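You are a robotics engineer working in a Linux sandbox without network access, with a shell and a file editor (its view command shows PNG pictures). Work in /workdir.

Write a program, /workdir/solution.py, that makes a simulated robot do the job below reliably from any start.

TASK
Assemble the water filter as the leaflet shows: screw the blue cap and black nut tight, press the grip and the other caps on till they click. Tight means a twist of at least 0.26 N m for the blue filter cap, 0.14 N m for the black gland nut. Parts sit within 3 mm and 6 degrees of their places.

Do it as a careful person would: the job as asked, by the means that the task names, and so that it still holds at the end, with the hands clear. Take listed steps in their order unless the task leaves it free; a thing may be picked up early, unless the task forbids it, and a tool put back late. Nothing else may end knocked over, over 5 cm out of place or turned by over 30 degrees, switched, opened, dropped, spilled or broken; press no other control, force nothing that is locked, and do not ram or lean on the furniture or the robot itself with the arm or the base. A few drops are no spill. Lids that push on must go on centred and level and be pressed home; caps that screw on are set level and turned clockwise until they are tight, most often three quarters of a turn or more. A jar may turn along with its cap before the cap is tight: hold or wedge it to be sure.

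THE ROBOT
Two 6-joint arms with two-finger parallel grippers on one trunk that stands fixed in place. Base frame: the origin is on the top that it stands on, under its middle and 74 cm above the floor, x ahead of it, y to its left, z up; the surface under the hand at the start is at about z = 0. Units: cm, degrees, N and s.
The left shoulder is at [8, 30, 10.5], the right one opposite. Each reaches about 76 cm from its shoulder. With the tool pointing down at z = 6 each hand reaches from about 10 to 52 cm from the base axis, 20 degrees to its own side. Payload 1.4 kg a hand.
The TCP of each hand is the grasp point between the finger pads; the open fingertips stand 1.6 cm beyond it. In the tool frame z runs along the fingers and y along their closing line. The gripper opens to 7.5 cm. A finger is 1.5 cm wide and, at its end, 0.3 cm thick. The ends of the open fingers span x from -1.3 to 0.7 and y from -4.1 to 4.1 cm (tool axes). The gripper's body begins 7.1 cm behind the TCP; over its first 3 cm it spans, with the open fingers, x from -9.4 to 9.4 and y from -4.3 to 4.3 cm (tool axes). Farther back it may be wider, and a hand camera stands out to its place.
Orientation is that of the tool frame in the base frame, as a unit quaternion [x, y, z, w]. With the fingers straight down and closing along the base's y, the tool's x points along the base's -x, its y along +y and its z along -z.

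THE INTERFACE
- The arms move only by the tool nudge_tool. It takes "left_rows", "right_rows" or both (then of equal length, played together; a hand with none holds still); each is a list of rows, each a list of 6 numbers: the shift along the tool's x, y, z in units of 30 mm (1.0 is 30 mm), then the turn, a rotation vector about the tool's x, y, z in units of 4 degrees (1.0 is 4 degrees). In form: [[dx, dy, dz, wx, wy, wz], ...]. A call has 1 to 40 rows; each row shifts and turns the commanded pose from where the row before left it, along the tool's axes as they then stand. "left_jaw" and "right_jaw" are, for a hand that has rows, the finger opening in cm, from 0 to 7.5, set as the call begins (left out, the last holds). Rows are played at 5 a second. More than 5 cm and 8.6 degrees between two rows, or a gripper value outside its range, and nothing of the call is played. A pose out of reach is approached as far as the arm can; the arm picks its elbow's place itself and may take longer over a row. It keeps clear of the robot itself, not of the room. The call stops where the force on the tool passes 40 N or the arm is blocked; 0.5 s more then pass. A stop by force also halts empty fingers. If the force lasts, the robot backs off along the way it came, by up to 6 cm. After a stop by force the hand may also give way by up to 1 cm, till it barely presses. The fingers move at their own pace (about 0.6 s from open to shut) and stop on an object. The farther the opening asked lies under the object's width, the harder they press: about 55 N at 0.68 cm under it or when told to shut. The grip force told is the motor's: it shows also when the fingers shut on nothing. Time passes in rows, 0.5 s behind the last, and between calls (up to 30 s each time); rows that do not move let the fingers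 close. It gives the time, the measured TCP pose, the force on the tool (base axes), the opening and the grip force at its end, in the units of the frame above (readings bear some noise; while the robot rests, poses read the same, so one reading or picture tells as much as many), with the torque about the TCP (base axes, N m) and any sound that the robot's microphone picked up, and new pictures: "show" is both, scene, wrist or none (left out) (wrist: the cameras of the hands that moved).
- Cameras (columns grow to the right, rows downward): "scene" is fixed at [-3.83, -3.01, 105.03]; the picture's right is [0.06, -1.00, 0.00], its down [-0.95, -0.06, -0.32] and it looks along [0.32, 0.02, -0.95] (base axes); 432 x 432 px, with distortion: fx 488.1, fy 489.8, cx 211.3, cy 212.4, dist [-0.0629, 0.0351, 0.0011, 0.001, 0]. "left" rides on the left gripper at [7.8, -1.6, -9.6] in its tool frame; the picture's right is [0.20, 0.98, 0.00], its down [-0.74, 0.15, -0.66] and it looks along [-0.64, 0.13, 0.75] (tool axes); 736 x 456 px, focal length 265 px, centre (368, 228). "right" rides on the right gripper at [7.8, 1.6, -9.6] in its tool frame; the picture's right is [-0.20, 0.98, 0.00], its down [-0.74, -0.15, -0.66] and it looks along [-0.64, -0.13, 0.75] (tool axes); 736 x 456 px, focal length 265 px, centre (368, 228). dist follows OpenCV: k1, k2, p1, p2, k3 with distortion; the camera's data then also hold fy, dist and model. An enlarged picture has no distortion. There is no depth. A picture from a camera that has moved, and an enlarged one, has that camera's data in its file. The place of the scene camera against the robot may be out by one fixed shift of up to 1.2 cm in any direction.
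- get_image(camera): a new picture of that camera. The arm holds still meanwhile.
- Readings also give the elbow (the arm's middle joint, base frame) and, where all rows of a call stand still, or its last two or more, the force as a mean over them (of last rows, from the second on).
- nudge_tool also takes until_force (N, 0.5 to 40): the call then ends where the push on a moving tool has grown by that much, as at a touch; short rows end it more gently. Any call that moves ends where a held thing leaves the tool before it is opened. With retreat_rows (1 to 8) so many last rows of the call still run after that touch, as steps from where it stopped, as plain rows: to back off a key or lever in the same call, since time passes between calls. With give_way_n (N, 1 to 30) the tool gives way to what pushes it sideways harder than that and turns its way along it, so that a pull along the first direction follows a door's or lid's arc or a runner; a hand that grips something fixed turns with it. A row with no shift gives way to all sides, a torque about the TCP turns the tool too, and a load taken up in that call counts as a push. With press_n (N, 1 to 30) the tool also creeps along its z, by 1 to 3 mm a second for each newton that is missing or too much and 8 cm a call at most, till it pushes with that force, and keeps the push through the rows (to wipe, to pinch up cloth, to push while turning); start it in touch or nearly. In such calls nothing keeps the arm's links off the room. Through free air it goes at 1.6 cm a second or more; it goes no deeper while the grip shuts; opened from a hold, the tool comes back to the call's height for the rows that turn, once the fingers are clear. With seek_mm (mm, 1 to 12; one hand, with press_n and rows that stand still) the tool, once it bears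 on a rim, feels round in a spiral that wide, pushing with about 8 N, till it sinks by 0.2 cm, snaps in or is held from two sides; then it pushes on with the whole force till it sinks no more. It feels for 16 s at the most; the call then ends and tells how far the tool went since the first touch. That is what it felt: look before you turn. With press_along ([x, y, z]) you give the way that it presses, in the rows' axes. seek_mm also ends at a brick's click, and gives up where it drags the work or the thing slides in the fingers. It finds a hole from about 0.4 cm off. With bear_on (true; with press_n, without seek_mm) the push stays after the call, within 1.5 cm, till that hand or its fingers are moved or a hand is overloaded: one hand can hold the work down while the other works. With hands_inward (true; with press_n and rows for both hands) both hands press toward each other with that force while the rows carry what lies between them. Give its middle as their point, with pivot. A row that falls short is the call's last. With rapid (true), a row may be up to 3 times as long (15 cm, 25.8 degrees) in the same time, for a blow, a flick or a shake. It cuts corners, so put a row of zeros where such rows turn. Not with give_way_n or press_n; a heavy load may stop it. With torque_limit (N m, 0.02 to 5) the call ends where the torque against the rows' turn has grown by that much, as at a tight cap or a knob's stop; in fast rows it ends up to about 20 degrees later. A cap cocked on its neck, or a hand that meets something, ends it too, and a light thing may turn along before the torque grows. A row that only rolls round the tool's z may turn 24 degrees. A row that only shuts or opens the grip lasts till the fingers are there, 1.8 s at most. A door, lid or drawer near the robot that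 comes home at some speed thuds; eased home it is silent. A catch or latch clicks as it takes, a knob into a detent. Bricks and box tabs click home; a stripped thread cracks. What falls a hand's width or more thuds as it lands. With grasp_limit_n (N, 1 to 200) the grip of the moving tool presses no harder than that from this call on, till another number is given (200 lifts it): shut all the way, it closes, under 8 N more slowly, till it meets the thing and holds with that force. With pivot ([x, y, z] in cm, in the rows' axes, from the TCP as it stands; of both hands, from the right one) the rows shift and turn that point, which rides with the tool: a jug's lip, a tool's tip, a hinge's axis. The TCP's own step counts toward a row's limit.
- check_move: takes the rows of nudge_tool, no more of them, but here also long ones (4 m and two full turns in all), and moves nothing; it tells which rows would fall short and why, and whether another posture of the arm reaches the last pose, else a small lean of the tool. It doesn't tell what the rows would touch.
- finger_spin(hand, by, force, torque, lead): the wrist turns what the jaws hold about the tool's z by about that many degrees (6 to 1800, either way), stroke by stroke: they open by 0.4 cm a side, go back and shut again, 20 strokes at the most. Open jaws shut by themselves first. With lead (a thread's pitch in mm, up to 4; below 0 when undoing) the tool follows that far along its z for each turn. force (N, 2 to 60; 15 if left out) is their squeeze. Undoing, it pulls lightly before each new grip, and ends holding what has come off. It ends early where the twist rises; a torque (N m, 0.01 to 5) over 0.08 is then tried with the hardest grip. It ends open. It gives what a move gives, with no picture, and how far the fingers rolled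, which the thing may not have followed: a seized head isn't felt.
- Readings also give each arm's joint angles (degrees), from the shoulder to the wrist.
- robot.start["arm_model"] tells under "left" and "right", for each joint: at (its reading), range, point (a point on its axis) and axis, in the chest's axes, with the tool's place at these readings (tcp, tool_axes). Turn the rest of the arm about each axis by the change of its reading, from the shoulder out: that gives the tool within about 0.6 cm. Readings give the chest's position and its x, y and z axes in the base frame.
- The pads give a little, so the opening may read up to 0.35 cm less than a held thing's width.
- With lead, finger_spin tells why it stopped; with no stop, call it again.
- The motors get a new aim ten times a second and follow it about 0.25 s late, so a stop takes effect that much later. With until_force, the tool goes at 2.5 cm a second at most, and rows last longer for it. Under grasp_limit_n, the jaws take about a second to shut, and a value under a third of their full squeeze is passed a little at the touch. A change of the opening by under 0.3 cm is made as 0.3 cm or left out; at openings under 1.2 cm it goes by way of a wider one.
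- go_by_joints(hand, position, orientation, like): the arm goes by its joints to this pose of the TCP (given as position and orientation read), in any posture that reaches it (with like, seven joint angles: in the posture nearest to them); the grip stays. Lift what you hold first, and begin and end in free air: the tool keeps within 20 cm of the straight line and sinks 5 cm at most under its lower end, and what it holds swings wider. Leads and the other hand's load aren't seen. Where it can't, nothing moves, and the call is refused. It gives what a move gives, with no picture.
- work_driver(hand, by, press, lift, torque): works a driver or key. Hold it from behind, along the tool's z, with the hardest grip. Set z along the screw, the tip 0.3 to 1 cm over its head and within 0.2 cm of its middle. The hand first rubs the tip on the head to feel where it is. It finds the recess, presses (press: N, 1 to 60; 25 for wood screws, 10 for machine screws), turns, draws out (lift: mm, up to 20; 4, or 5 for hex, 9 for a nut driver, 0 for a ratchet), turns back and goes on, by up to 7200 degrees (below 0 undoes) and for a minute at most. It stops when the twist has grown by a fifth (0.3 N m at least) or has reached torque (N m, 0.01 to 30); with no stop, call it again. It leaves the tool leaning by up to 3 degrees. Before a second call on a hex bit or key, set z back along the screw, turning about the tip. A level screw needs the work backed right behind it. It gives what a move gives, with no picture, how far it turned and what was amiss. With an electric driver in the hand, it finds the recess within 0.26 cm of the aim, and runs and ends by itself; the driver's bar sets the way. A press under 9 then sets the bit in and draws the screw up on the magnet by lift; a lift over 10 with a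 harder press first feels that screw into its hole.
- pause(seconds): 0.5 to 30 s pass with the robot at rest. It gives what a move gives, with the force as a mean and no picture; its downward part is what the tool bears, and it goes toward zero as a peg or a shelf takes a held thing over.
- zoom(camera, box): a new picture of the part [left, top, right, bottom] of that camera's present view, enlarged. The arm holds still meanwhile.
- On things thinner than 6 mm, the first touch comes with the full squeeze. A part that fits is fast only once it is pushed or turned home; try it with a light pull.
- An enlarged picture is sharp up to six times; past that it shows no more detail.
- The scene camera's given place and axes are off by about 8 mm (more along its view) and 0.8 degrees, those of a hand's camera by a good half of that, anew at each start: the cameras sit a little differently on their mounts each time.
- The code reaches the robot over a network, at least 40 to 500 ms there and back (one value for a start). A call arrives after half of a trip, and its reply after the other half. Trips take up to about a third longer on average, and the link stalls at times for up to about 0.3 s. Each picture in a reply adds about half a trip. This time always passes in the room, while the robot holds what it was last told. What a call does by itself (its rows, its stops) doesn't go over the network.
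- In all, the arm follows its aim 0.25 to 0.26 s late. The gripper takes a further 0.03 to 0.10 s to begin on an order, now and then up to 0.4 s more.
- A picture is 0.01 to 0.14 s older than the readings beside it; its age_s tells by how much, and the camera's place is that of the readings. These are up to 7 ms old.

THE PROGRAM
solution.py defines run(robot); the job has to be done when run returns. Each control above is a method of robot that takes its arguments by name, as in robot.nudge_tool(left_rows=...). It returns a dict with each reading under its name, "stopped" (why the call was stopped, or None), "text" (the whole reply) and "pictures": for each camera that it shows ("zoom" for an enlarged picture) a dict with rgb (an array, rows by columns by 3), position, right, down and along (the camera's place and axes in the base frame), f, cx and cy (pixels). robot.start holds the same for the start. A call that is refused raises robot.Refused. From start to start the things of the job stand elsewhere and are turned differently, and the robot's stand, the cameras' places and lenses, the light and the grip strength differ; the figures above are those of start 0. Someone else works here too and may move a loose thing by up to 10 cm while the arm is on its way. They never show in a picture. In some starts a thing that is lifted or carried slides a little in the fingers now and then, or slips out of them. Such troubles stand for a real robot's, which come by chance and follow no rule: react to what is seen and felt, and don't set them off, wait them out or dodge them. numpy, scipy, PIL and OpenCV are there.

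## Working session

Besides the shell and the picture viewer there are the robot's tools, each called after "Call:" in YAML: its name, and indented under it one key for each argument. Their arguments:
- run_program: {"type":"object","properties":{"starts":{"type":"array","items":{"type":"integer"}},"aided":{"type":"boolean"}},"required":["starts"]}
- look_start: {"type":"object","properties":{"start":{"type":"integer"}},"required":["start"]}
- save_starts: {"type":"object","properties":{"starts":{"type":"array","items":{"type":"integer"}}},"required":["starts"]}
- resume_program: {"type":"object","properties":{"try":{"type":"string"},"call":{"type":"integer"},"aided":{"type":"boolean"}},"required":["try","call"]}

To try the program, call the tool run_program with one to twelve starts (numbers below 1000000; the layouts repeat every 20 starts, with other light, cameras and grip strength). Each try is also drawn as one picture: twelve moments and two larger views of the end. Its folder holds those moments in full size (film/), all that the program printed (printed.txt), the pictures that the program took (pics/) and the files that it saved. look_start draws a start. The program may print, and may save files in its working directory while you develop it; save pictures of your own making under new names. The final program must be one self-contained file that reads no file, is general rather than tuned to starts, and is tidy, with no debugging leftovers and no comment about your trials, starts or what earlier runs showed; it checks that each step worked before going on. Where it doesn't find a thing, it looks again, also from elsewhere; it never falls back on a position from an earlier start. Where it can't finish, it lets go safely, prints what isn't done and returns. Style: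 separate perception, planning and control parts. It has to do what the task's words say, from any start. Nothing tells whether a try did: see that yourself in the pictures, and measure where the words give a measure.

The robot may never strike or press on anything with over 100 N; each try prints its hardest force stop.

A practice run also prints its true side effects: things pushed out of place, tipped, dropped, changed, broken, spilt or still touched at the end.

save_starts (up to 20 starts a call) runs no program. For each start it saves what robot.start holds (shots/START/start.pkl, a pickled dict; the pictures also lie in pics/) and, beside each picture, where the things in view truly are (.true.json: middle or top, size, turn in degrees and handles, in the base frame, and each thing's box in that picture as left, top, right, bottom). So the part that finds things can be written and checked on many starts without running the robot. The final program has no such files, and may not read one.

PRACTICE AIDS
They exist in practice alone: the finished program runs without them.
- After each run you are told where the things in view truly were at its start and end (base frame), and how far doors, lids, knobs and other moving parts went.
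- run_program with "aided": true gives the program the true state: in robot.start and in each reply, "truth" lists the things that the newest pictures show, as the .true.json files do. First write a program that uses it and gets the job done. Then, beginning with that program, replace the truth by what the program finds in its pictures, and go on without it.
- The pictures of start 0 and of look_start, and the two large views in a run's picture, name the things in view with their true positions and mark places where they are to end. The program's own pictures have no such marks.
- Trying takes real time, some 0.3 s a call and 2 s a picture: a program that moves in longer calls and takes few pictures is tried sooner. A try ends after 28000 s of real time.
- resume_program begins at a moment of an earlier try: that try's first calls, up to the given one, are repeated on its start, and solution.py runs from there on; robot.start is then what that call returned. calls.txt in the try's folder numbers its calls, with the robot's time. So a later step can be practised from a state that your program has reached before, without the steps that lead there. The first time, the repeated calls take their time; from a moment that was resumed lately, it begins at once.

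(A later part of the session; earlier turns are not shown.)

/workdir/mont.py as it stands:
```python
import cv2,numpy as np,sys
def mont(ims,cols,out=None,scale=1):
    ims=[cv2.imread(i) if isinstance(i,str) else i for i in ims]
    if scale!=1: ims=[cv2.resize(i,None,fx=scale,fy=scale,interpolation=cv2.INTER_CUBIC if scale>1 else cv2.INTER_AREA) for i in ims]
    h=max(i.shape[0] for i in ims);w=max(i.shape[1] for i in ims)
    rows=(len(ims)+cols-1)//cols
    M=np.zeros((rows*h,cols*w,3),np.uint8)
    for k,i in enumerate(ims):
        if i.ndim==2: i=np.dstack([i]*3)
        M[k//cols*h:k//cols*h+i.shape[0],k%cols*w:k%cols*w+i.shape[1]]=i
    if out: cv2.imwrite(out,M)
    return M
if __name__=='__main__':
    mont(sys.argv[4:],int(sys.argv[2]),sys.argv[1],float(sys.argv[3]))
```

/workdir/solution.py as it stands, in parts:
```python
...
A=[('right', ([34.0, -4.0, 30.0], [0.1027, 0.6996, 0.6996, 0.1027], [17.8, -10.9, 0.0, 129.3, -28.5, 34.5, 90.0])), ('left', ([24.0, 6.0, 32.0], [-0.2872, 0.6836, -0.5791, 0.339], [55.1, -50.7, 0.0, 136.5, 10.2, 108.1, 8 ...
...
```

View /workdir/v/a.png

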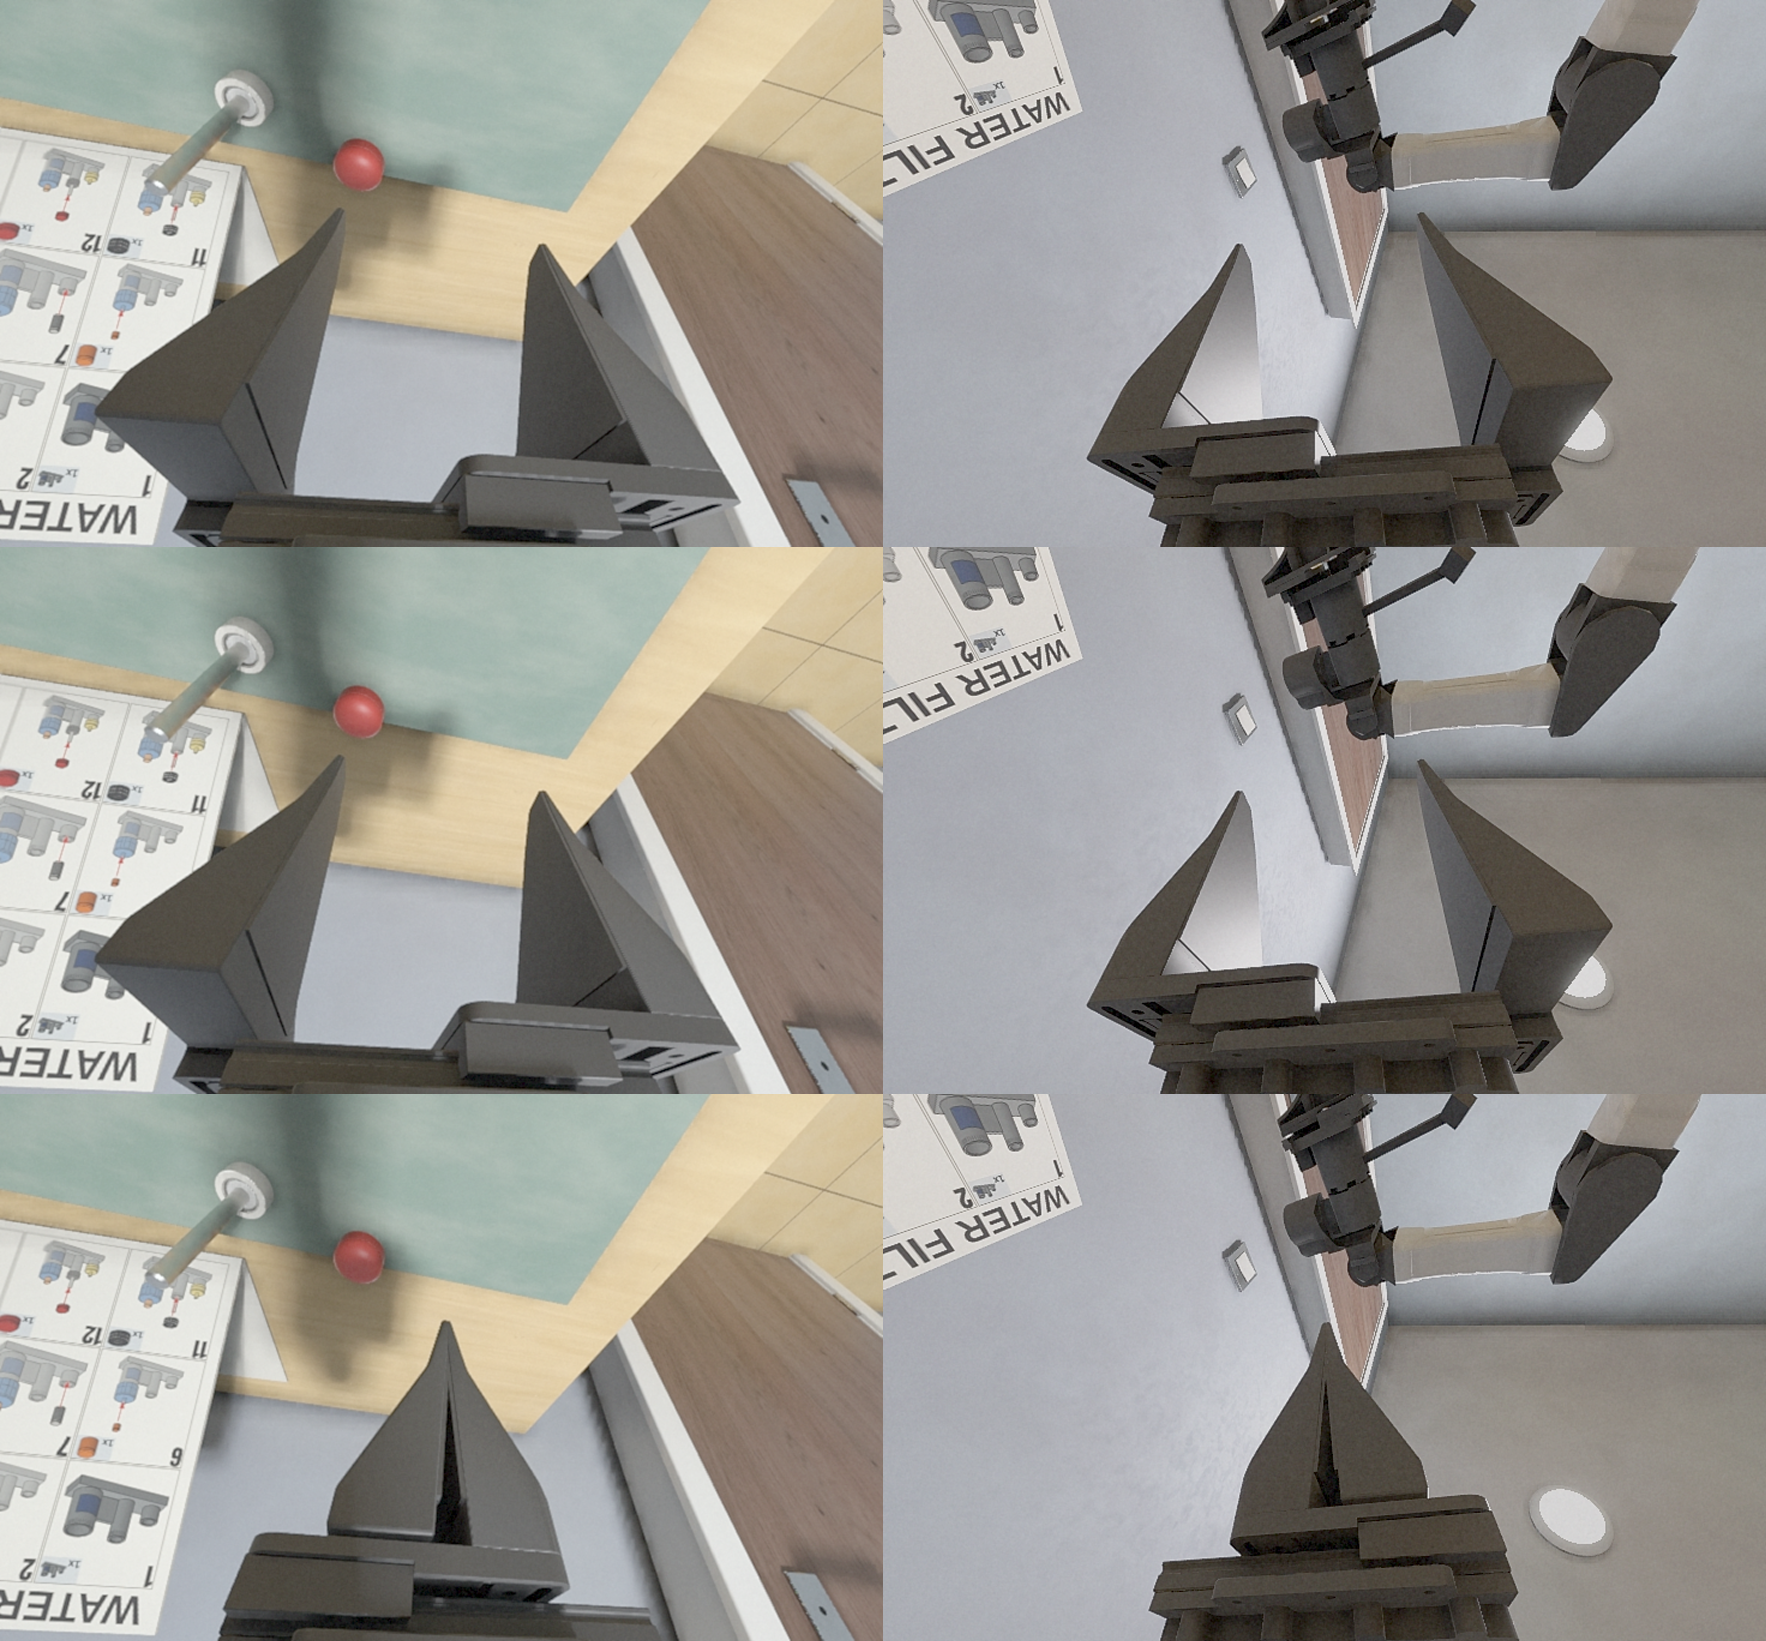

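```bash
cd /workdir
python3 - <<'E'
import json,numpy as np
def bp(k,u,v,z):
    c=json.load(open(f'runs/003_start0/pics/{k:03d}_zoom.json'))
    u=(u-605*(k-5))/1.4;v/=1.4
    d=np.array(c['along'])+np.array(c['right'])*(u-c['cx'])/c['f']+np.array(c['down'])*(v-c['cy'])/c['f']
    p=np.array(c['position']);return np.round((p+d*(z-p[2])/d[2])[:2],2)
for n,k,pts,z in [('frame out',5,[(44,224),(530,253),(527,440),(28,408)],2.7),('frame in',5,[(71,253),(503,277),(497,410),(61,384)],2.7),
 ('big',5,[(372,258),(509,258),(441,258)],11),('pump',5,[(204,253),(288,253),(246,253)],11),('inlet',5,[(70,291),(150,291),(110,291)],6.5),
 ('wall',5,[(289,278),(372,282),(289,292)],8),('board',5,[(0,30),(604,66),(0,502),(604,545)],1.5),
 ('ring',6,[(790,112),(897,112),(803,112),(884,112),(843,112)],3),('coreh',6,[(999,117),(1062,117),(1030,117)],3.5),('coretop',6,[(1077,46)],11.2),('gasket',6,[(793,340),(903,340),(805,340),(891,340),(848,340)],2.9),
 ('rails',6,[(799,309),(884,313),(812,324),(796,374),(890,378),(815,362)],2.3),('pistonh',7,[(1452,247),(1519,247),(1461,247),(1510,247),(1485,247)],3.5),('rod',7,[(1455,149),(1478,149)],12.7),('ball',7,[(1479,514)],3.1)]:
    print(n,[bp(k,u,v,z).tolist() for u,v in pts])
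E
```

```text
frame out [[38.63, 3.7], [38.55, -16.35], [30.43, -16.36], [30.58, 3.77]]
frame in [[37.41, 2.5], [37.42, -15.26], [31.64, -15.13], [31.68, 2.51]]
big [[34.54, -9.31], [34.86, -14.48], [34.7, -11.92]]
pump [[34.36, -2.97], [34.56, -6.14], [34.46, -4.55]]
inlet [[34.26, 2.23], [34.45, -0.92], [34.36, 0.65]]
wall [[34.74, -6.32], [34.76, -9.55], [34.15, -6.35]]
board [[47.97, 6.31], [47.83, -19.53], [26.92, 4.68], [26.58, -19.67]]
ring [[42.91, -20.51], [43.23, -25.76], [42.95, -21.15], [43.19, -25.13], [43.07, -23.11]]
coreh [[43.03, -30.63], [43.22, -33.7], [43.12, -32.14]]
coretop [[43.24, -32.19]]
gasket [[31.12, -20.7], [31.44, -25.93], [31.16, -21.27], [31.4, -25.36], [31.28, -23.32]]
rails [[32.92, -21.09], [32.96, -25.17], [32.19, -21.72], [29.63, -20.95], [29.7, -25.42], [30.28, -21.86]]
pistonh [[43.21, 12.1], [43.4, 9.06], [43.24, 11.69], [43.37, 9.46], [43.3, 10.6]]
rod [[43.46, 11.04], [43.52, 10.07]]
ball [[30.6, 9.75]]
```

```bash
mkdir -p /workdir/src && cd /workdir && cat > src/a_geom.py <<'E'
import math

import cv2
import numpy as np
from scipy.spatial import ConvexHull
from scipy.spatial.transform import Rotation

# =====================================================================================================================
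# GEOMETRY (cm and radians; a pose is a 4 x 4 matrix)
# =====================================================================================================================

X, Y, UP = np.eye(3)
DEG = math.pi / 180


def unit(v):
    v = np.asarray(v, float)
    return v / np.maximum(np.linalg.norm(v, axis=-1, keepdims=True), 1e-12)


def norm(v):
    return float(np.linalg.norm(v))


def angle(a, b):
    return math.acos(float(np.clip(unit(a) @ unit(b), -1, 1)))


def rot(v):
    return cv2.Rodrigues(np.asarray(v, float))[0]


def rotvec(R):
    return Rotation.from_matrix(R).as_rotvec()


def swing(a, b):
    """The shortest turn that takes direction a to direction b, as a rotation vector."""
    axis = np.cross(a, b)
    if norm(axis) < 1e-9:
        axis = np.cross(a, X if abs(unit(a)[0]) < 0.9 else Y)
    return unit(axis) * angle(a, b)


def pose(p=(0, 0, 0), R=None):
    T = np.eye(4)
    T[:3, 3] = p
    if R is not None:
        T[:3, :3] = R
    return T


def axis_pose(p, axis):
    return pose(p, rot(swing(UP, axis)))


def inv(T):
    return pose(-T[:3, :3].T @ T[:3, 3], T[:3, :3].T)


def apply(T, points):
    return np.asarray(points, float) @ T[:3, :3].T + T[:3, 3]


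def shifted(T, by):
    return pose(T[:3, 3] + by, T[:3, :3])


def twisted(T, twist, about):
    """T shifted by twist[:3] and turned by twist[3:] about a point."""
    R = rot(twist[3:])
    return pose(R @ (T[:3, 3] - about) + about + twist[:3], R @ T[:3, :3])


def twist_between(A, B, about=None):
    """The twist that takes pose A to pose B."""
    about = A[:3, 3] if about is None else about
    return np.r_[apply(B @ inv(A), about) - about, rotvec(B[:3, :3] @ A[:3, :3].T)]


def spread(shift, turn):
    """A covariance of a twist, from standard deviations in cm and degrees."""
    return np.diag(np.r_[np.broadcast_to(shift, 3), np.broadcast_to(turn, 3) * DEG] ** 2)


def frame_change(R):
    return np.kron(np.eye(2), R)


def lever(offset):
    """Turns a twist about a point into the same twist about the point that lies `offset` farther."""
    M = np.eye(6)
    M[:3, 3:] = np.cross(np.eye(3), offset).T
    return M


OTHER, GREEN, WOOD, GREY, DARK, BLUE, RED, ORANGE, YELLOW, CREAM = range(10)


class Lathe:
    """A solid of revolution about an upright axis, given by its profile [(radius, height), ...]."""

    def __init__(self, colour, profile, at=(0, 0)):
        self.profile = np.array(profile, float)
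        self.colours = np.broadcast_to(colour, len(profile) - 1)
        self.at = np.r_[at, 0.0]
        self.radius = self.profile[:, 0].max()
        self.low, self.high = self.profile[:, 1].min(), self.profile[:, 1].max()
        self.centre = self.at + UP * (self.low + self.high) / 2
        self.bound = math.hypot(self.radius, (self.high - self.low) / 2)

    def hit(self, eye, rays):
        """How far each ray goes till it meets the solid, and the colour there."""
        ex, ey, ez = eye - self.at
        dx, dy, dz = rays.T
        (r0, z0), (r1, z1) = self.profile[:-1].T[:, :, None], self.profile[1:].T[:, :, None]
        flat = np.abs(z1 - z0) < 1e-6
        slope = (r1 - r0) / np.where(flat, 1, z1 - z0)
        ra, rb = r0 + slope * (ez - z0), slope * dz
        a, b, c = dx * dx + dy * dy - rb * rb, ex * dx + ey * dy - ra * rb, ex * ex + ey * ey - ra * ra
        with np.errstate(divide="ignore", invalid="ignore"):
            root = np.sqrt(b * b - a * c)
            both = np.stack([(-b - root) / a, (-b + root) / a])
            side = np.where((both > 0) & ((ez + both * dz - z0) * (ez + both * dz - z1) <= 0), both, np.inf).min(0)
            s = (z0 - ez) / dz
            r = np.hypot(ex + s * dx, ey + s * dy)
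            far = np.where(flat, np.where((s > 0) & ((r - r0) * (r - r1) <= 0), s, np.inf), side)
        return far.min(0), self.colours[far.argmin(0)]

    def edges(self, eye, step):
        """Points and tangents of the circles and side lines, and whether each shows only as an outline."""
        out = []
        e = eye - self.at
        bearing, reach = math.atan2(e[1], e[0]), math.hypot(e[0], e[1])
        along = unit(np.diff(self.profile, axis=0))
        for k, (r, z) in enumerate(self.profile):
            if r > 0 and not (k and k == len(along) and np.allclose(self.profile[0], (r, z))):
                n = int(np.clip(2 * math.pi * r / step, 12, 90))
                a = (np.arange(n) + 0.5) * 2 * math.pi / n + bearing
                smooth = 0 < k < len(along) and along[k - 1] @ along[k] > 0.8 and self.colours[k - 1] == self.colours[k]
                out.append((np.c_[r * np.cos(a), r * np.sin(a), np.full(n, z)], np.c_[-np.sin(a), np.cos(a), 0 * a],
                            np.full(n, smooth)))
        for (r0, z0), (r1, z1) in zip(self.profile[:-1], self.profile[1:]):
            apex = r0 + (r1 - r0) * (e[2] - z0) / (z1 - z0) if z1 > z0 + 1e-6 else math.inf
            if abs(apex) < reach:
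                n = int(np.clip(math.hypot(r1 - r0, z1 - z0) / step, 1, 40))
                s = (np.arange(n)[:, None] + 0.5) / n
                for sign in (1, -1):
                    a = bearing + sign * math.acos(apex / reach)
                    p0, p1 = (np.array([r * math.cos(a), r * math.sin(a), z]) for r, z in ((r0, z0), (r1, z1)))
                    out.append((p0 + s * (p1 - p0), np.tile(unit(p1 - p0), (n, 1)), np.zeros(n, bool)))
        points, tangents, smooth = (np.concatenate(c) for c in zip(*out))
        return points + self.at, tangents, smooth

    def gap(self, points):
        """Distance to the cylinder that holds the solid (below 0 inside)."""
        q = points - self.centre
        d = np.stack([np.hypot(q[..., 0], q[..., 1]) - self.radius, np.abs(q[..., 2]) - (self.high - self.low) / 2])
        return np.linalg.norm(np.maximum(d, 0), axis=0) + np.minimum(d.max(0), 0)


class Hull:
    """A convex solid, given by its corners."""

    def __init__(self, colour, corners, top=None):
        self.corners = np.array(corners, float)
        self.centre = self.corners.mean(0)
        self.bound = np.linalg.norm(self.corners - self.centre, axis=1).max()
        hull = ConvexHull(self.corners)
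        self.planes = np.unique(hull.equations.round(6), axis=0)
        self.colours = np.where(self.planes[:, 2] > 0.99, colour if top is None else top, colour)
        self.lines = []
        for i, (face, neighbours) in enumerate(zip(hull.simplices, hull.neighbors)):
            for k, j in enumerate(neighbours):
                bend = hull.equations[i, :3] @ hull.equations[j, :3]
                if j > i and bend < 0.9999:
                    self.lines.append((*self.corners[np.delete(face, k)], bend > 0.8))

    def hit(self, eye, rays):
        height = (self.planes[:, :3] @ eye + self.planes[:, 3])[:, None]
        rate = self.planes[:, :3] @ rays.T
        with np.errstate(divide="ignore", invalid="ignore"):
            s = -height / rate
        enter, leave = np.where(rate < 0, s, -np.inf), np.where(rate >= 0, s, np.inf).min(0)
        far = enter.max(0)
        return np.where((far < leave) & (far > 0), far, np.inf), self.colours[enter.argmax(0)]

    def edges(self, eye, step):
        out = []
        for p0, p1, smooth in self.lines:
            n = int(np.clip(norm(p1 - p0) / (1.5 * step), 1, 70))
            out.append((p0 + (np.arange(n)[:, None] + 0.5) / n * (p1 - p0), np.tile(unit(p1 - p0), (n, 1)),
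                        np.full(n, smooth)))
        return tuple(np.concatenate(c) for c in zip(*out))

    def gap(self, points):
        return (points @ self.planes[:, :3].T + self.planes[:, 3]).max(-1)


def box(colour, xs, ys, zs, top=None):
    return Hull(colour, [(x, y, z) for x in xs for y in ys for z in zs], top)


def tube(colour, inner, outer, low, high, at=(0, 0)):
    return Lathe(colour, [(outer, low), (outer, high), (inner, high), (inner, low)], at)


class Thing:
    """Solids that move together."""

    def __init__(self, solids, T=None):
        self.solids = solids
        self.T = np.eye(4) if T is None else T

    def at(self, T):
        return Thing(self.solids, T)

    def gap(self, points):
        local = apply(inv(self.T), points)
        return np.min([solid.gap(local) for solid in self.solids], axis=0)


def cast(things, eye, rays):
    """For each ray: how far it goes, the colour that it meets, and the index of the thing."""
    far, colour, which = np.full(len(rays), np.inf), np.zeros(len(rays), int), np.full(len(rays), -1)
    for k, thing in enumerate(things):
        e, d = apply(inv(thing.T), eye), rays @ thing.T[:3, :3]
        for solid in thing.solids:
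            to = solid.centre - e
            near = np.flatnonzero(to @ to - np.maximum(d @ to, 0) ** 2 < solid.bound ** 2 + 1e-6)
            if len(near):
                s, c = solid.hit(e, d[near])
                first = s < far[near]
                far[near[first]], colour[near[first]], which[near[first]] = s[first], c[first], k
    return far, colour, which
E
cat > src/c_vision.py <<'E'
from src.a_geom import *  # DEV
# =====================================================================================================================
# PERCEPTION: pictures, and fitting shapes to their edges
# =====================================================================================================================

TURNS = 8


def colour_labels(rgb, gains):
    """Names the colour of each pixel, after the camera's cast is taken out."""
    smooth = cv2.GaussianBlur(rgb.astype(np.float32), (0, 0), 0.8) * np.float32(gains) / 255
    hue, sat, val = cv2.split(cv2.cvtColor(smooth, cv2.COLOR_RGB2HSV))
    hue = np.where(hue > 300, hue - 360, hue)
    labels = np.full(hue.shape, GREY, np.uint8)
    lit = val > 0.07
    for colour, low, high, least in ((GREEN, 85, 190, 0.09), (WOOD, 20, 65, 0.2), (BLUE, 200, 245, 0.42),
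                                     (RED, -20, 12, 0.4), (ORANGE, 12, 32, 0.68), (YELLOW, 42, 66, 0.58)):
        labels[lit & (hue >= low) & (hue < high) & (sat > least)] = colour
    return labels


class View:
    """A picture with the pose T of its camera (x to the right, y down, z ahead)."""

    def __init__(self, picture, T, gains=(1, 1, 1)):
        self.rgb = np.asarray(picture["rgb"])
        self.f, self.centre = picture["f"], np.array([picture["cx"], picture["cy"]]) - 0.5
        self.size = np.array(self.rgb.shape[1::-1])
        self.T = T
        self.labels = colour_labels(self.rgb, gains)
        self.tone = cv2.GaussianBlur(np.sqrt(self.rgb.astype(np.float32) + 12), (0, 0), 0.8)
        self._edge_distance = None

    @property
    def eye(self):
        return self.T[:3, 3]

    def project(self, points):
        q = apply(inv(self.T), points)
        return q[..., :2] / np.maximum(q[..., 2:], 1e-3) * self.f + self.centre

    def rays(self, pixels):
        q = (np.asarray(pixels, float) - self.centre) / self.f
        return unit(np.concatenate([q, np.ones_like(q[..., :1])], -1)) @ self.T[:3, :3].T

    def on_level(self, pixels, z):
        rays = self.rays(pixels)
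        return self.eye + rays * ((z - self.eye[2]) / np.minimum(rays[..., 2:], -1e-3))

    def inside(self, pixels, margin=3):
        return np.all((pixels >= margin) & (pixels <= self.size - 1 - margin), axis=-1)

    def flow(self, points):
        """How each point's pixel moves with the point (n x 2 x 3)."""
        q = apply(inv(self.T), points)
        J = np.zeros((len(q), 2, 3))
        J[:, 0, 0] = J[:, 1, 1] = 1
        J[:, :, 2] = -q[:, :2] / q[:, 2:]
        return J @ self.T[:3, :3].T * (self.f / q[:, 2])[:, None, None]

    def lookup(self, image, pixels, layer=None):
        u = np.clip((pixels[..., 0] + 0.5).astype(int), 0, self.size[0] - 1)
        v = np.clip((pixels[..., 1] + 0.5).astype(int), 0, self.size[1] - 1)
        return image[v, u] if layer is None else image[layer, v, u]

    def edge_distance(self):
        """For each of TURNS directions, the distance of each pixel from an edge that faces that way."""
        if self._edge_distance is None:
            tone = cv2.GaussianBlur(self.tone, (0, 0), 0.7)
            gx, gy = cv2.Sobel(tone, cv2.CV_32F, 1, 0) / 8, cv2.Sobel(tone, cv2.CV_32F, 0, 1) / 8
            edges = cv2.Canny((gx * 1000).astype(np.int16), (gy * 1000).astype(np.int16), 70, 140, L2gradient=True) > 0
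            facing = np.arctan2(2 * (gx * gy).sum(2), (gx * gx - gy * gy).sum(2)) * TURNS / (2 * math.pi)
            self._edge_distance = np.stack([
                np.minimum(cv2.distanceTransform(
                    np.uint8(~(edges & (np.abs((facing - k + TURNS / 2) % TURNS - TURNS / 2) < 0.95))), cv2.DIST_L2, 3),
                    60) * 4 for k in range(TURNS)]).astype(np.uint8)
        return self._edge_distance


def alike(seen, meant):
    """Whether a pixel's label is what a surface of the colour `meant` shows."""
    return (seen == meant) | ((meant == DARK) & (seen == GREY)) | ((meant == CREAM) & ((seen == WOOD) | (seen == GREY)))


class Outline:
    """The edges of some things that a view should show, where the other things don't hide them."""

    def __init__(self, view, things, others, about, spacing=5.0):
        points, tangents, smooth = [], [], []
        for thing in things:
            eye = apply(inv(thing.T), view.eye)
            for solid in thing.solids:
                p, t, s = solid.edges(eye, spacing * max(norm(solid.centre - eye), 8) / view.f)
                points.append(apply(thing.T, p)), tangents.append(t @ thing.T[:3, :3].T), smooth.append(s)
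        points, tangents, smooth = (np.concatenate(c) for c in (points, tangents, smooth))
        keep = view.inside(view.project(points)) & ((points - view.eye) @ view.T[:3, 2] > 2)
        points, tangents, smooth = points[keep], tangents[keep], smooth[keep]
        pixels, flow = view.project(points), view.flow(points)
        normals = unit(np.einsum("nij,nj->ni", flow, tangents))[:, ::-1] * (1, -1)
        depth = np.linalg.norm(points - view.eye, axis=1)
        beside = np.array([-3.0, -0.5, 0.5, 3.0])[:, None, None] * normals + pixels
        far, colour, which = (a.reshape(4, -1) for a in cast(things + others, view.eye, view.rays(beside.reshape(-1, 2))))
        slack = 0.08 + 2 * depth / view.f
        nearest, farthest = far[1:3].min(0), far[1:3].max(0)
        keep = (farthest > depth - slack) & ~((which >= len(things)) & (far < depth - 0.5)).any(0)
        keep &= (nearest < depth + 3 * slack) & (~smooth | (farthest > depth + 0.5))
        self.points, self.pixels, self.normals = points[keep], pixels[keep], normals[keep]
        self.colours = colour[1:3, keep]
        self.border = (farthest > depth + 0.3)[keep] | (self.colours[0] != self.colours[1])
        arms = self.points - about
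        self.flow = np.concatenate([flow[keep], np.cross(arms[:, None], flow[keep])], axis=2)
        self.view = view

    def __len__(self):
        return len(self.points)

    def colour_step(self, pixels, normals, colours, reach):
        """+1 where the colours on both sides of an edge are as meant, -1 where they are swapped."""
        before, after = (self.view.lookup(self.view.labels, pixels + s * reach * normals) for s in (-1, 1))
        return (alike(before, colours[0]) * 1.0 - alike(after, colours[0]) + alike(after, colours[1])
                - alike(before, colours[1])) / np.maximum((colours != OTHER).sum(0), 1)

    def score(self, twists, width, most=260):
        """How well the picture bears out the outline, for each of many twists."""
        pick = np.linspace(0, len(self) - 1, min(most, len(self))).astype(int)
        normals = self.normals[pick]
        pixels = self.pixels[pick] + (twists @ self.flow[pick].reshape(-1, 6).T).reshape(len(twists), -1, 2)
        layer = np.round(np.arctan2(normals[:, 1], normals[:, 0]) * TURNS / math.pi).astype(int) % TURNS
        near = np.exp(-0.5 * (np.arange(256) / 4 / width) ** 2)[self.view.lookup(self.view.edge_distance(), pixels, layer)]
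        step = self.colour_step(pixels, normals, self.colours[:, pick], 1 + 1.5 * width)
        return ((near * np.where(self.border[pick], 1, 0.6) + step) * self.view.inside(pixels, 0)).sum(1) * len(self) / len(pick)

    def measure(self, width):
        """For each point: how far along its normal the picture's edge lies, and how clear that edge is."""
        reach = math.ceil(2.5 * width + 1.5)
        offsets = np.arange(-reach, reach + 0.1, 0.5)
        lines = self.pixels[:, None] + offsets[:, None] * self.normals[:, None]
        across = self.normals[:, None, ::-1] * (1, -1)
        tone = sum(cv2.remap(self.view.tone, (lines + s * across).astype(np.float32), None, cv2.INTER_LINEAR,
                             borderMode=cv2.BORDER_REPLICATE) for s in (-1.2, 0, 1.2)) / 3
        slope = np.linalg.norm(tone[:, 2:] - tone[:, :-2], axis=2)
        left, mid, right = slope[:, :-2], slope[:, 1:-1], slope[:, 2:]
        places = offsets[2:-2] + 0.25 * (right - left) / np.maximum(2 * mid - left - right, 1e-6)
        clear = np.where((mid > left) & (mid >= right), np.clip((mid - 0.08) / (mid + 0.35), 0, 1), 0)
        step = self.colour_step(lines[:, 2:-2], self.normals[:, None], self.colours[:, :, None], 2.0)
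        clear = clear * (1 + 0.7 * step)
        best = np.argmax(clear * np.exp(-0.5 * (offsets[2:-2] / (1.3 * width)) ** 2), axis=1)
        rows = np.arange(len(self))
        clear = clear[rows, best]
        return np.where(clear > 0, places[rows, best], 0), clear


class Fit:
    """Moves things, all as one, till their edges lie on those of one or more views."""

    def __init__(self, things, scenes, about, prior):
        self.things, self.scenes = things, scenes
        self.about, self.prior = np.asarray(about, float), prior
        self.twist = np.zeros(6)
        self.cov = prior
        self.support, self.count, self.score = 0.0, 0, -math.inf

    @property
    def motion(self):
        return twisted(np.eye(4), self.twist, self.about)

    @property
    def T(self):
        return self.motion @ self.things[0].T

    def outlines(self, spacing=5.0):
        moved = [thing.at(self.motion @ thing.T) for thing in self.things]
        found = (Outline(view, moved, others, self.about + self.twist[:3], spacing) for view, others in self.scenes)
        return [outline for outline in found if len(outline)]

    def advance(self, step):
        self.twist = np.r_[self.twist[:3] + step[:3], rotvec(rot(step[3:]) @ rot(self.twist[3:]))]

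    def search(self, seed=0, samples=700):
        """Looks for the best match anywhere within the prior, from coarse to fine."""
        rng = np.random.default_rng(seed)
        cov, stiffness = self.prior * 1.3, np.linalg.inv(self.prior)
        for _ in range(7):
            outlines = self.outlines(7.0)
            if not outlines:
                break
            flow = np.concatenate([np.einsum("ni,nij->nj", o.normals, o.flow) for o in outlines])
            width = max(1.2, 0.4 * math.sqrt(np.median(np.einsum("ni,ij,nj->n", flow, cov, flow))))
            steps = rng.standard_normal((samples, 6)) @ np.linalg.cholesky(cov + 1e-12 * np.eye(6)).T
            steps[0] = 0
            total = steps + self.twist
            scores = sum(o.score(steps, width) for o in outlines) / len(flow)
            order = np.argsort(0.006 * np.einsum("ni,ij,nj->n", total, stiffness, total) - scores)
            elite = steps[order[:samples // 25]]
            middle = np.average(elite, axis=0, weights=1 / np.arange(1, len(elite) + 1))
            cov = 0.15 * cov + (elite - middle).T @ (elite - middle) / len(elite)
            self.advance(middle)
            if width <= 1.2:
                break
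        return self

    def refine(self, widths=(2.5, 1.8, 1.2, 1.0)):
        """Pulls the outline onto the nearest edges."""
        stiffness = np.linalg.inv(self.prior)
        for width in widths:
            outlines = self.outlines()
            if not outlines:
                self.support, self.count = 0.0, 0
                break
            J = np.concatenate([np.einsum("ni,nij->nj", o.normals, o.flow) for o in outlines])
            miss, clear = (np.concatenate(c) for c in zip(*(o.measure(width) for o in outlines)))
            step = np.zeros(6)
            for scale in (1.0, 0.7, 0.5, 0.5):
                weight = clear / (1 + ((miss - J @ step) / (scale * width + 0.2)) ** 2) ** 2 / max(1.0, len(J) / 60)
                H = J.T @ (J * weight[:, None]) * 4 + stiffness
                step = np.linalg.solve(H, J.T @ (weight * miss) * 4 - stiffness @ self.twist)
            self.advance(step)
            border = np.concatenate([o.border for o in outlines])
            held = (np.abs(miss - J @ step) < 1.2) & (clear > 0.15)
            self.cov, self.count = np.linalg.inv(H), int(held.sum())
            self.support = float(np.average(held, weights=np.where(border, 1, 0.4)))
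            self.score = sum(o.score(step[None], 1.2)[0] for o in outlines) / len(J)
        return self
E
cat > dev.py <<'E'
import pickle,cv2,numpy as np,time
from mont import mont
from src.a_geom import *
from src.c_vision import *
np.set_printoptions(precision=2,suppress=True,linewidth=200)
def camT(p):
    R=np.c_[p['right'],p['down'],p['along']];return pose(p['position'],Rotation.from_matrix(R).as_matrix())
def toolT(r,s): return pose(r[s+'_position'],Rotation.from_quat(r[s+'_orientation']).as_matrix())
def draw(view,things,others=[],k=1,gamma=1,im=None,col=None,crop=False):
    if im is None:
        im=view.rgb[:,:,::-1]
        im=cv2.resize((255*(im/255.)**gamma).astype(np.uint8),None,fx=k,fy=k,interpolation=cv2.INTER_CUBIC)
    o=Outline(view,things,others,np.zeros(3),4.0)
    if len(o):
        miss,clear=o.measure(1.0)
        for p,m,c in zip(o.pixels,miss,clear):
            q=((p+.5)*k-.5)*16
            cv2.circle(im,(int(q[0]),int(q[1])),14,col or ((0,255,0) if abs(m)<1.2 and c>.15 else (255,0,255)),-1,cv2.LINE_AA,4)
        if crop:
            lo=np.maximum(o.pixels.min(0)-12,0)*k;hi=(o.pixels.max(0)+12)*k
            im=im[int(lo[1]):int(hi[1]),int(lo[0]):int(hi[0])]
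    return im
PAL=np.array([(0,0,0),(60,140,60),(90,160,200),(128,128,128),(30,30,30),(255,60,0),(0,0,255),(0,128,255),(0,255,255),(200,230,230)],np.uint8)
E
cat > t1.py <<'E'
from dev import *
P0=dict(fx=4.0,fy=10.05,gx=2.85,gy=8.85,fz=2.7,bx=2.7,by=8.7,bz=3.0,y1=-5.6,R1=2.6,r1=2.2,z1=11,y2=1.7,R2=1.6,r2=1.1,z2=11,y3=6.8,R3=1.6,r3=1.1,z3=6.5,wx=.3,wz=8,
 Rr=2.62,rr=2.1,zr=3.0,Rc=1.55,rc=1.05,zc=3.5,Rp=1.55,rp=1.12,zp=3.5,Rb=.7,zb=2.6,bw=10.5,bl=44,xr=9,yr=-17)
def board(p):
    g=type('P',(),p)
    B=[box(WOOD,(3-g.bw,3+g.bw),(-g.bl,g.bl),(0,1.5),GREEN)]
    for s in(1,-1):
        B+=[Hull(WOOD,[(s*x,t*y,z) for x,y in((g.fx,g.fy),(g.gx,g.gy)) for t in(1,-1) for z in(1.5,g.fz)]),Hull(WOOD,[(t*x,s*y,z) for x,y in((g.fx,g.fy),(g.gx,g.gy)) for t in(1,-1) for z in(1.5,g.fz)])]
    B+=[tube(GREY,g.rr,g.Rr,1.5,g.zr,(g.xr,g.yr)),tube(GREY,g.rc,g.Rc,1.5,g.zc,(9,-26)),tube(GREY,g.rp,g.Rp,1.5,g.zp,(9,17))]
    C=[box(GREY,(-g.bx,g.bx),(-g.by,g.by),(1.5,g.bz)),tube(GREY,g.r1,g.R1,g.bz,g.z1,(0,g.y1)),tube(GREY,g.r2,g.R2,g.bz,g.z2,(0,g.y2)),tube(GREY,g.r3,g.R3,g.bz,g.z3,(0,g.y3)),box(GREY,(-g.wx,g.wx),(g.y1+2.5,g.y2-1.5),(g.bz,g.wz))]
    D=[Lathe(DARK,[(.9,1.5),(.9,11.2),(0,11.2)],(9,-26)),tube(RED,2.0,2.5,2.3,2.9,(-3,-17)),Lathe(GREY,[(.45,3.3),(.45,12.7),(0,12.7)],(9,17))]
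    return B+C+D
def fingers(gap):
    return [Hull(DARK,[(x,s*(gap/2+y),z) for x,y,z in[(.9,0,1.9),(-.3,0,1.9),(.9,.5,1.9),(-.3,.5,1.9),(0,0,-7),(-8,0,-7),(0,3.5,-7),(-8,3.5,-7)]]) for s in(1,-1)]+[box(DARK,(-9.4,.8),(-5,5),(-12,-6.3))]
TABLE=box(WOOD,(-10,75),(-90,55),(-3,0))
BODY={0:(33.8,-6),7:(33.8,-1),15:(33.8,-11)}
if __name__=='__main__':
    res={}
    for st in BODY:
        L=pickle.load(open(f'runs/006_start{st}/log.pkl','rb'));ims=[]
        W=Thing(board(P0),pose([*BODY[st],0]))
        for k,r in enumerate(L[1:]):
            s=r['side'];p=r['pictures'][s];v=View(p,camT(p));Tt=toolT(r,s)
            t0=time.time();best=None
            for seed in range(3):
                f=Fit([W],[(v,[Thing(fingers(7.5),Tt),Thing([TABLE])])],Tt[:3,3],spread(.7,3)).search(seed).refine()
                if best is None or f.score>best.score: best=f
            f=best
            M=inv(f.motion);v.T=M@v.T
            tw=twist_between(Tt,M@Tt)
            print(st,k,s,tw[:3],tw[3:]/DEG,'tool',Tt[:3,:3].T@tw[3:]/DEG,round(f.support,2),f.count,round(f.score,2),round(time.time()-t0,1))
            res[st,k]=(v.T,f.support,f.score)
            ims.append(draw(v,[W],[Thing(fingers(7.5),M@Tt)]))
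        if st==0: mont(ims[:24:2],3,'v/a.png',.85)
    pickle.dump(res,open('cams1.pkl','wb'))
E
python3 t1.py
```

```text
0 0 left [-0.42 -0.24  0.53] [ 0.54 -1.57 -0.45] tool [-0.92  1.04  1.02] 0.89 452 1.24 0.7
0 1 left [-0.21 -0.14  0.48] [ 0.56 -1.56 -0.52] tool [-1.    0.92  1.08] 0.84 458 1.24 0.7
0 2 left [-0.1   0.22  0.2 ] [ 0.49 -2.63 -0.99] tool [-2.31  0.47  1.6 ] 0.87 390 1.08 0.6
0 3 left [ 0.03 -0.02  0.21] [ 0.58 -2.   -0.74] tool [-1.37  1.    1.42] 0.87 448 1.25 0.5
0 4 left [-0.22 -0.19  0.13] [-0.22 -1.97 -1.04] tool [-1.92 -0.4   1.06] 0.88 435 1.14 0.5
0 5 left [-0.4  -0.14 -0.19] [ 0.65 -2.31 -0.71] tool [-1.1  -1.54  1.64] 0.83 475 1.16 0.6
0 6 left [-0.38 -0.12 -0.24] [ 0.54 -2.41 -0.6 ] tool [-0.86 -1.74  1.64] 0.84 465 1.17 0.5
0 7 left [-0.6   0.02 -0.23] [ 1.65 -1.82 -0.96] tool [-0.48 -1.26  2.26] 0.91 288 1.3 0.5
0 8 left [-0.63  0.11 -0.09] [ 1.92 -1.93 -0.51] tool [ 0.36 -1.13  2.5 ] 0.82 214 1.1 0.6
0 9 left [-0.51 -0.23  0.25] [ 0.32 -2.55 -0.44] tool [ 1.54 -1.32  1.64] 0.79 216 1.01 0.5
0 10 left [-0.48 -0.54 -0.23] [ 0.74 -2.22 -0.81] tool [ 0.52 -1.49  1.9 ] 0.79 513 1.18 0.6
0 11 left [-0.49 -0.51  0.18] [ 1.28 -2.05  0.07] tool [ 0.94 -1.43  1.71] 0.82 467 1.15 0.5
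0 12 right [-0.46  0.8  -0.07] [-0.29  1.54  2.44] tool [-0.39 -1.71 -2.31] 0.83 413 1.25 0.6
0 13 right [-0.44  0.79  0.04] [0.08 1.03 2.39] tool [-0.27 -1.34 -2.21] 0.78 410 1.17 0.6
0 14 right [-0.46  0.18 -0.28] [-2.12  1.56  2.01] tool [-0.83 -1.17 -2.98] 0.84 497 1.19 0.5
0 15 right [-0.36  0.25  0.05] [-0.88  1.03  2.53] tool [-1.   -1.04 -2.49] 0.83 472 1.16 0.5
0 16 right [ 0.43 -0.96 -0.02] [-0.43 -0.52  1.31] tool [ 0.88  0.51 -1.07] 0.82 328 1.16 0.5
0 17 right [-0.3  -0.86 -0.2 ] [-0.49 -1.22  1.31] tool [-0.06  0.2  -1.85] 0.8 404 1.12 0.5
0 18 right [ 0.21 -1.11 -0.07] [-0.26 -0.52  1.42] tool [ 0.63  0.39 -1.35] 0.86 333 1.1 0.5
0 19 right [ 0.31 -1.09  0.08] [-0.6  -0.05  1.77] tool [ 1.02  0.41 -1.51] 0.81 293 1.12 0.5
0 20 right [ 0.05 -1.15 -0.3 ] [-0.95 -0.64  1.65] tool [ 1.33  0.23 -1.49] 0.87 271 1.11 0.5
0 21 right [ 0.07 -1.1   0.27] [-0.66  0.56  1.75] tool [ 1.38  0.26 -1.36] 0.71 368 1.02 0.6
0 22 right [ 0.07 -1.15 -0.6 ] [-2.63 -0.53  1.59] tool [ 2.26 -0.43 -2.1 ] 0.74 212 1.13 0.5
0 23 right [-0.54 -0.68 -0.19] [-1.48  0.99  1.87] tool [ 1.86 -0.61 -1.68] 0.7 392 1.13 0.6
7 0 left [-0.25 -0.16 -0.02] [ 2.57 -0.82  0.59] tool [1.28 1.71 1.76] 0.79 403 1.14 0.5
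7 1 left [-0.28 -0.14  0.17] [ 2.61 -1.    0.4 ] tool [0.9  2.2  1.53] 0.67 372 1.05 0.6
7 2 left [-0.09  0.1   0.23] [ 1.76 -0.58  0.24] tool [-0.26  1.79  0.44] 0.85 414 1.05 0.6
7 3 left [0.03 0.03 0.28] [ 2.5  -0.34  0.15] tool [0.67 2.41 0.38] 0.84 417 1.12 0.7
7 4 left [ 0.26 -0.02  0.41] [ 2.29 -1.85  0.08] tool [-1.31  2.26  1.35] 0.83 475 1.02 0.6
7 5 left [ 0.75  0.58 -0.17] [ 2.91 -0.75  0.38] tool [-3.03 -0.04 -0.01] 0.77 458 1.11 0.8
7 6 left [ 0.69  0.54 -0.32] [ 2.87 -1.    0.49] tool [-3.02 -0.59  0.04] 0.8 438 1.1 0.7
7 7 left [-0.02  0.4  -0.46] [ 1.57  1.24 -0.36] tool [-1.88 -0.61 -0.44] 0.8 293 1.21 0.7
7 8 left [-0.02  0.33 -0.23] [1.56 1.09 1.5 ] tool [-1.62 -1.72 -0.51] 0.78 250 0.96 0.6
7 9 left [ 0.38  0.45 -0.29] [ 3.03 -0.45  1.46] tool [-1.75 -2.89  0.28] 0.75 270 0.97 0.7
7 10 left [ 0.17  0.47 -0.95] [ 3.27 -0.57  0.24] tool [-1.05 -3.13 -0.34] 0.78 461 1.12 0.8
7 11 left [ 0.06  0.39 -0.86] [2.98 0.03 1.06] tool [-0.91 -3.02  0.2 ] 0.75 426 1.07 0.7
7 12 right [ 0.33 -0.2  -0.06] [-4.89  1.46  3.29] tool [-2.03  1.18 -5.59] 0.84 322 1.36 0.7
7 13 right [ 0.24 -0.33  0.09] [-4.7   1.63  3.66] tool [-1.7   2.06 -5.57] 0.83 307 1.29 0.7
7 14 right [ 0.66 -0.16  0.57] [-6.76 -1.76  3.15] tool [-0.54  2.96 -7.05] 0.87 404 1.18 0.5
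7 15 right [ 0.39 -0.63  0.04] [-5.85 -0.38  3.33] tool [-0.91  2.73 -6.1 ] 0.85 506 1.21 0.5
7 16 right [-0.27 -0.05 -0.85] [-1.69 -2.94  3.03] tool [ 2.62 -0.09 -3.71] 0.84 327 1.15 0.5
7 17 right [-0.22  0.1  -0.86] [-2.7  -1.95  3.09] tool [ 1.66  0.17 -4.23] 0.8 458 1.05 0.5
7 18 right [-0.35 -0.12 -0.62] [-2.25 -2.36  3.54] tool [ 2.76 -0.38 -3.93] 0.8 354 1.09 0.5
7 19 right [-0.27 -0.35 -0.65] [-2.46 -1.92  4.47] tool [ 3.03 -0.82 -4.46] 0.77 319 1.09 0.5
7 20 right [-0.3   0.01 -1.01] [-2.49 -3.29  3.06] tool [ 2.62 -1.21 -4.25] 0.86 309 1.02 0.5
7 21 right [-0.34  0.04 -0.41] [-2.51 -1.03  4.63] tool [ 2.4  -1.37 -4.6 ] 0.75 454 1.13 0.6
7 22 right [ 0.08 -0.22 -1.39] [-4.23 -3.46  3.17] tool [ 2.47 -1.68 -5.56] 0.75 252 1.01 0.5
7 23 right [ 0.03  0.42 -0.61] [-3.83 -0.5   3.55] tool [ 1.53 -2.   -4.6 ] 0.7 343 1.11 0.5
15 0 left [ 0.71  0.94 -1.57] [-0.61  0.66  3.18] tool [ 1.64  1.25 -2.57] 0.86 419 1.14 0.5
15 1 left [ 0.42  0.94 -1.54] [0.09 0.89 3.78] tool [ 1.7   1.78 -3.  ] 0.81 431 1.07 0.5
15 2 left [-0.49  0.41 -1.24] [0.56 1.76 4.8 ] tool [ 1.11  1.96 -4.63] 0.85 366 1.07 0.6
15 3 left [-0.55  0.8  -1.33] [1.79 1.78 4.68] tool [ 1.23  2.29 -4.64] 0.82 430 1.16 0.5
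15 4 left [ 0.39  1.05 -1.4 ] [ 0.4  -0.41  4.25] tool [-0.42  2.63 -3.36] 0.85 411 1.09 0.7
15 5 left [ 0.24  0.11 -1.06] [3.15 2.47 4.51] tool [-2.96  1.1  -5.14] 0.79 510 1.12 0.7
15 6 left [ 0.23  0.07 -1.14] [3.11 2.57 4.49] tool [-3.08  0.81 -5.13] 0.81 504 1.07 0.7
15 7 left [ 0.72 -0.64 -0.6 ] [-0.1   5.7   2.63] tool [-1.83  0.33 -6.  ] 0.76 196 1.23 0.6
15 8 left [ 1.07 -0.21 -0.98] [-2.61  4.33  3.22] tool [-1.47 -0.02 -5.81] 0.82 182 1.14 0.5
15 9 left [ 1.01  0.51 -1.29] [0.21 2.81 4.25] tool [-1.96 -1.16 -4.56] 0.73 189 1.06 0.6
15 10 left [ 0.59 -0.2  -1.5 ] [3.86 4.   3.51] tool [-2.12 -2.23 -5.81] 0.77 409 1.0 0.7
15 11 left [ 1.02 -0.02 -1.42] [0.99 4.64 3.65] tool [-2.09 -2.05 -5.22] 0.81 365 1.14 0.7
15 12 right [0.12 0.11 0.19] [-3.75 -0.13  1.66] tool [-0.9   1.99 -3.47] 0.88 440 1.25 0.7
15 13 right [0.08 0.08 0.17] [-3.45 -0.24  2.14] tool [-0.07  2.24 -3.4 ] 0.87 478 1.26 0.7
15 14 right [0.15 0.34 0.5 ] [-3.08 -2.03  1.87] tool [ 0.76  2.13 -3.46] 0.85 469 1.1 0.7
15 15 right [ 0.2  -0.02  0.24] [-3.2  -1.49  1.98] tool [ 0.75  1.77 -3.55] 0.88 480 1.16 0.7
15 16 right [-0.37  0.6  -0.68] [-1.   -3.78  1.52] tool [ 1.41 -1.52 -3.65] 0.85 313 1.08 0.7
15 17 right [-0.18  0.14 -0.55] [-1.99 -3.67  1.47] tool [-0.15 -1.51 -4.16] 0.79 371 1.08 0.6
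15 18 right [-0.29  0.3  -0.72] [-1.1  -3.7   1.97] tool [ 0.88 -1.83 -3.83] 0.87 299 1.3 0.7
15 19 right [-0.13  0.1  -0.71] [-0.8  -3.39  2.8 ] tool [ 0.67 -2.19 -3.84] 0.85 306 1.19 0.7
15 20 right [-0.22  0.56 -0.37] [-1.27 -3.68  1.3 ] tool [ 0.71 -1.99 -3.52] 0.87 205 1.21 0.5
15 21 right [-0.15  0.22 -0.51] [-1.47 -2.96  2.76] tool [-0.19 -2.2  -3.7 ] 0.86 355 1.27 0.7
15 22 right [-0.23  0.53 -0.54] [-1.84 -4.03  1.28] tool [-0.19 -2.21 -4.05] 0.79 152 1.04 0.5
15 23 right [ 0.04  0.25 -0.48] [-2.6  -2.53  2.16] tool [-1.05 -1.39 -3.85] 0.69 346 1.01 0.7
```

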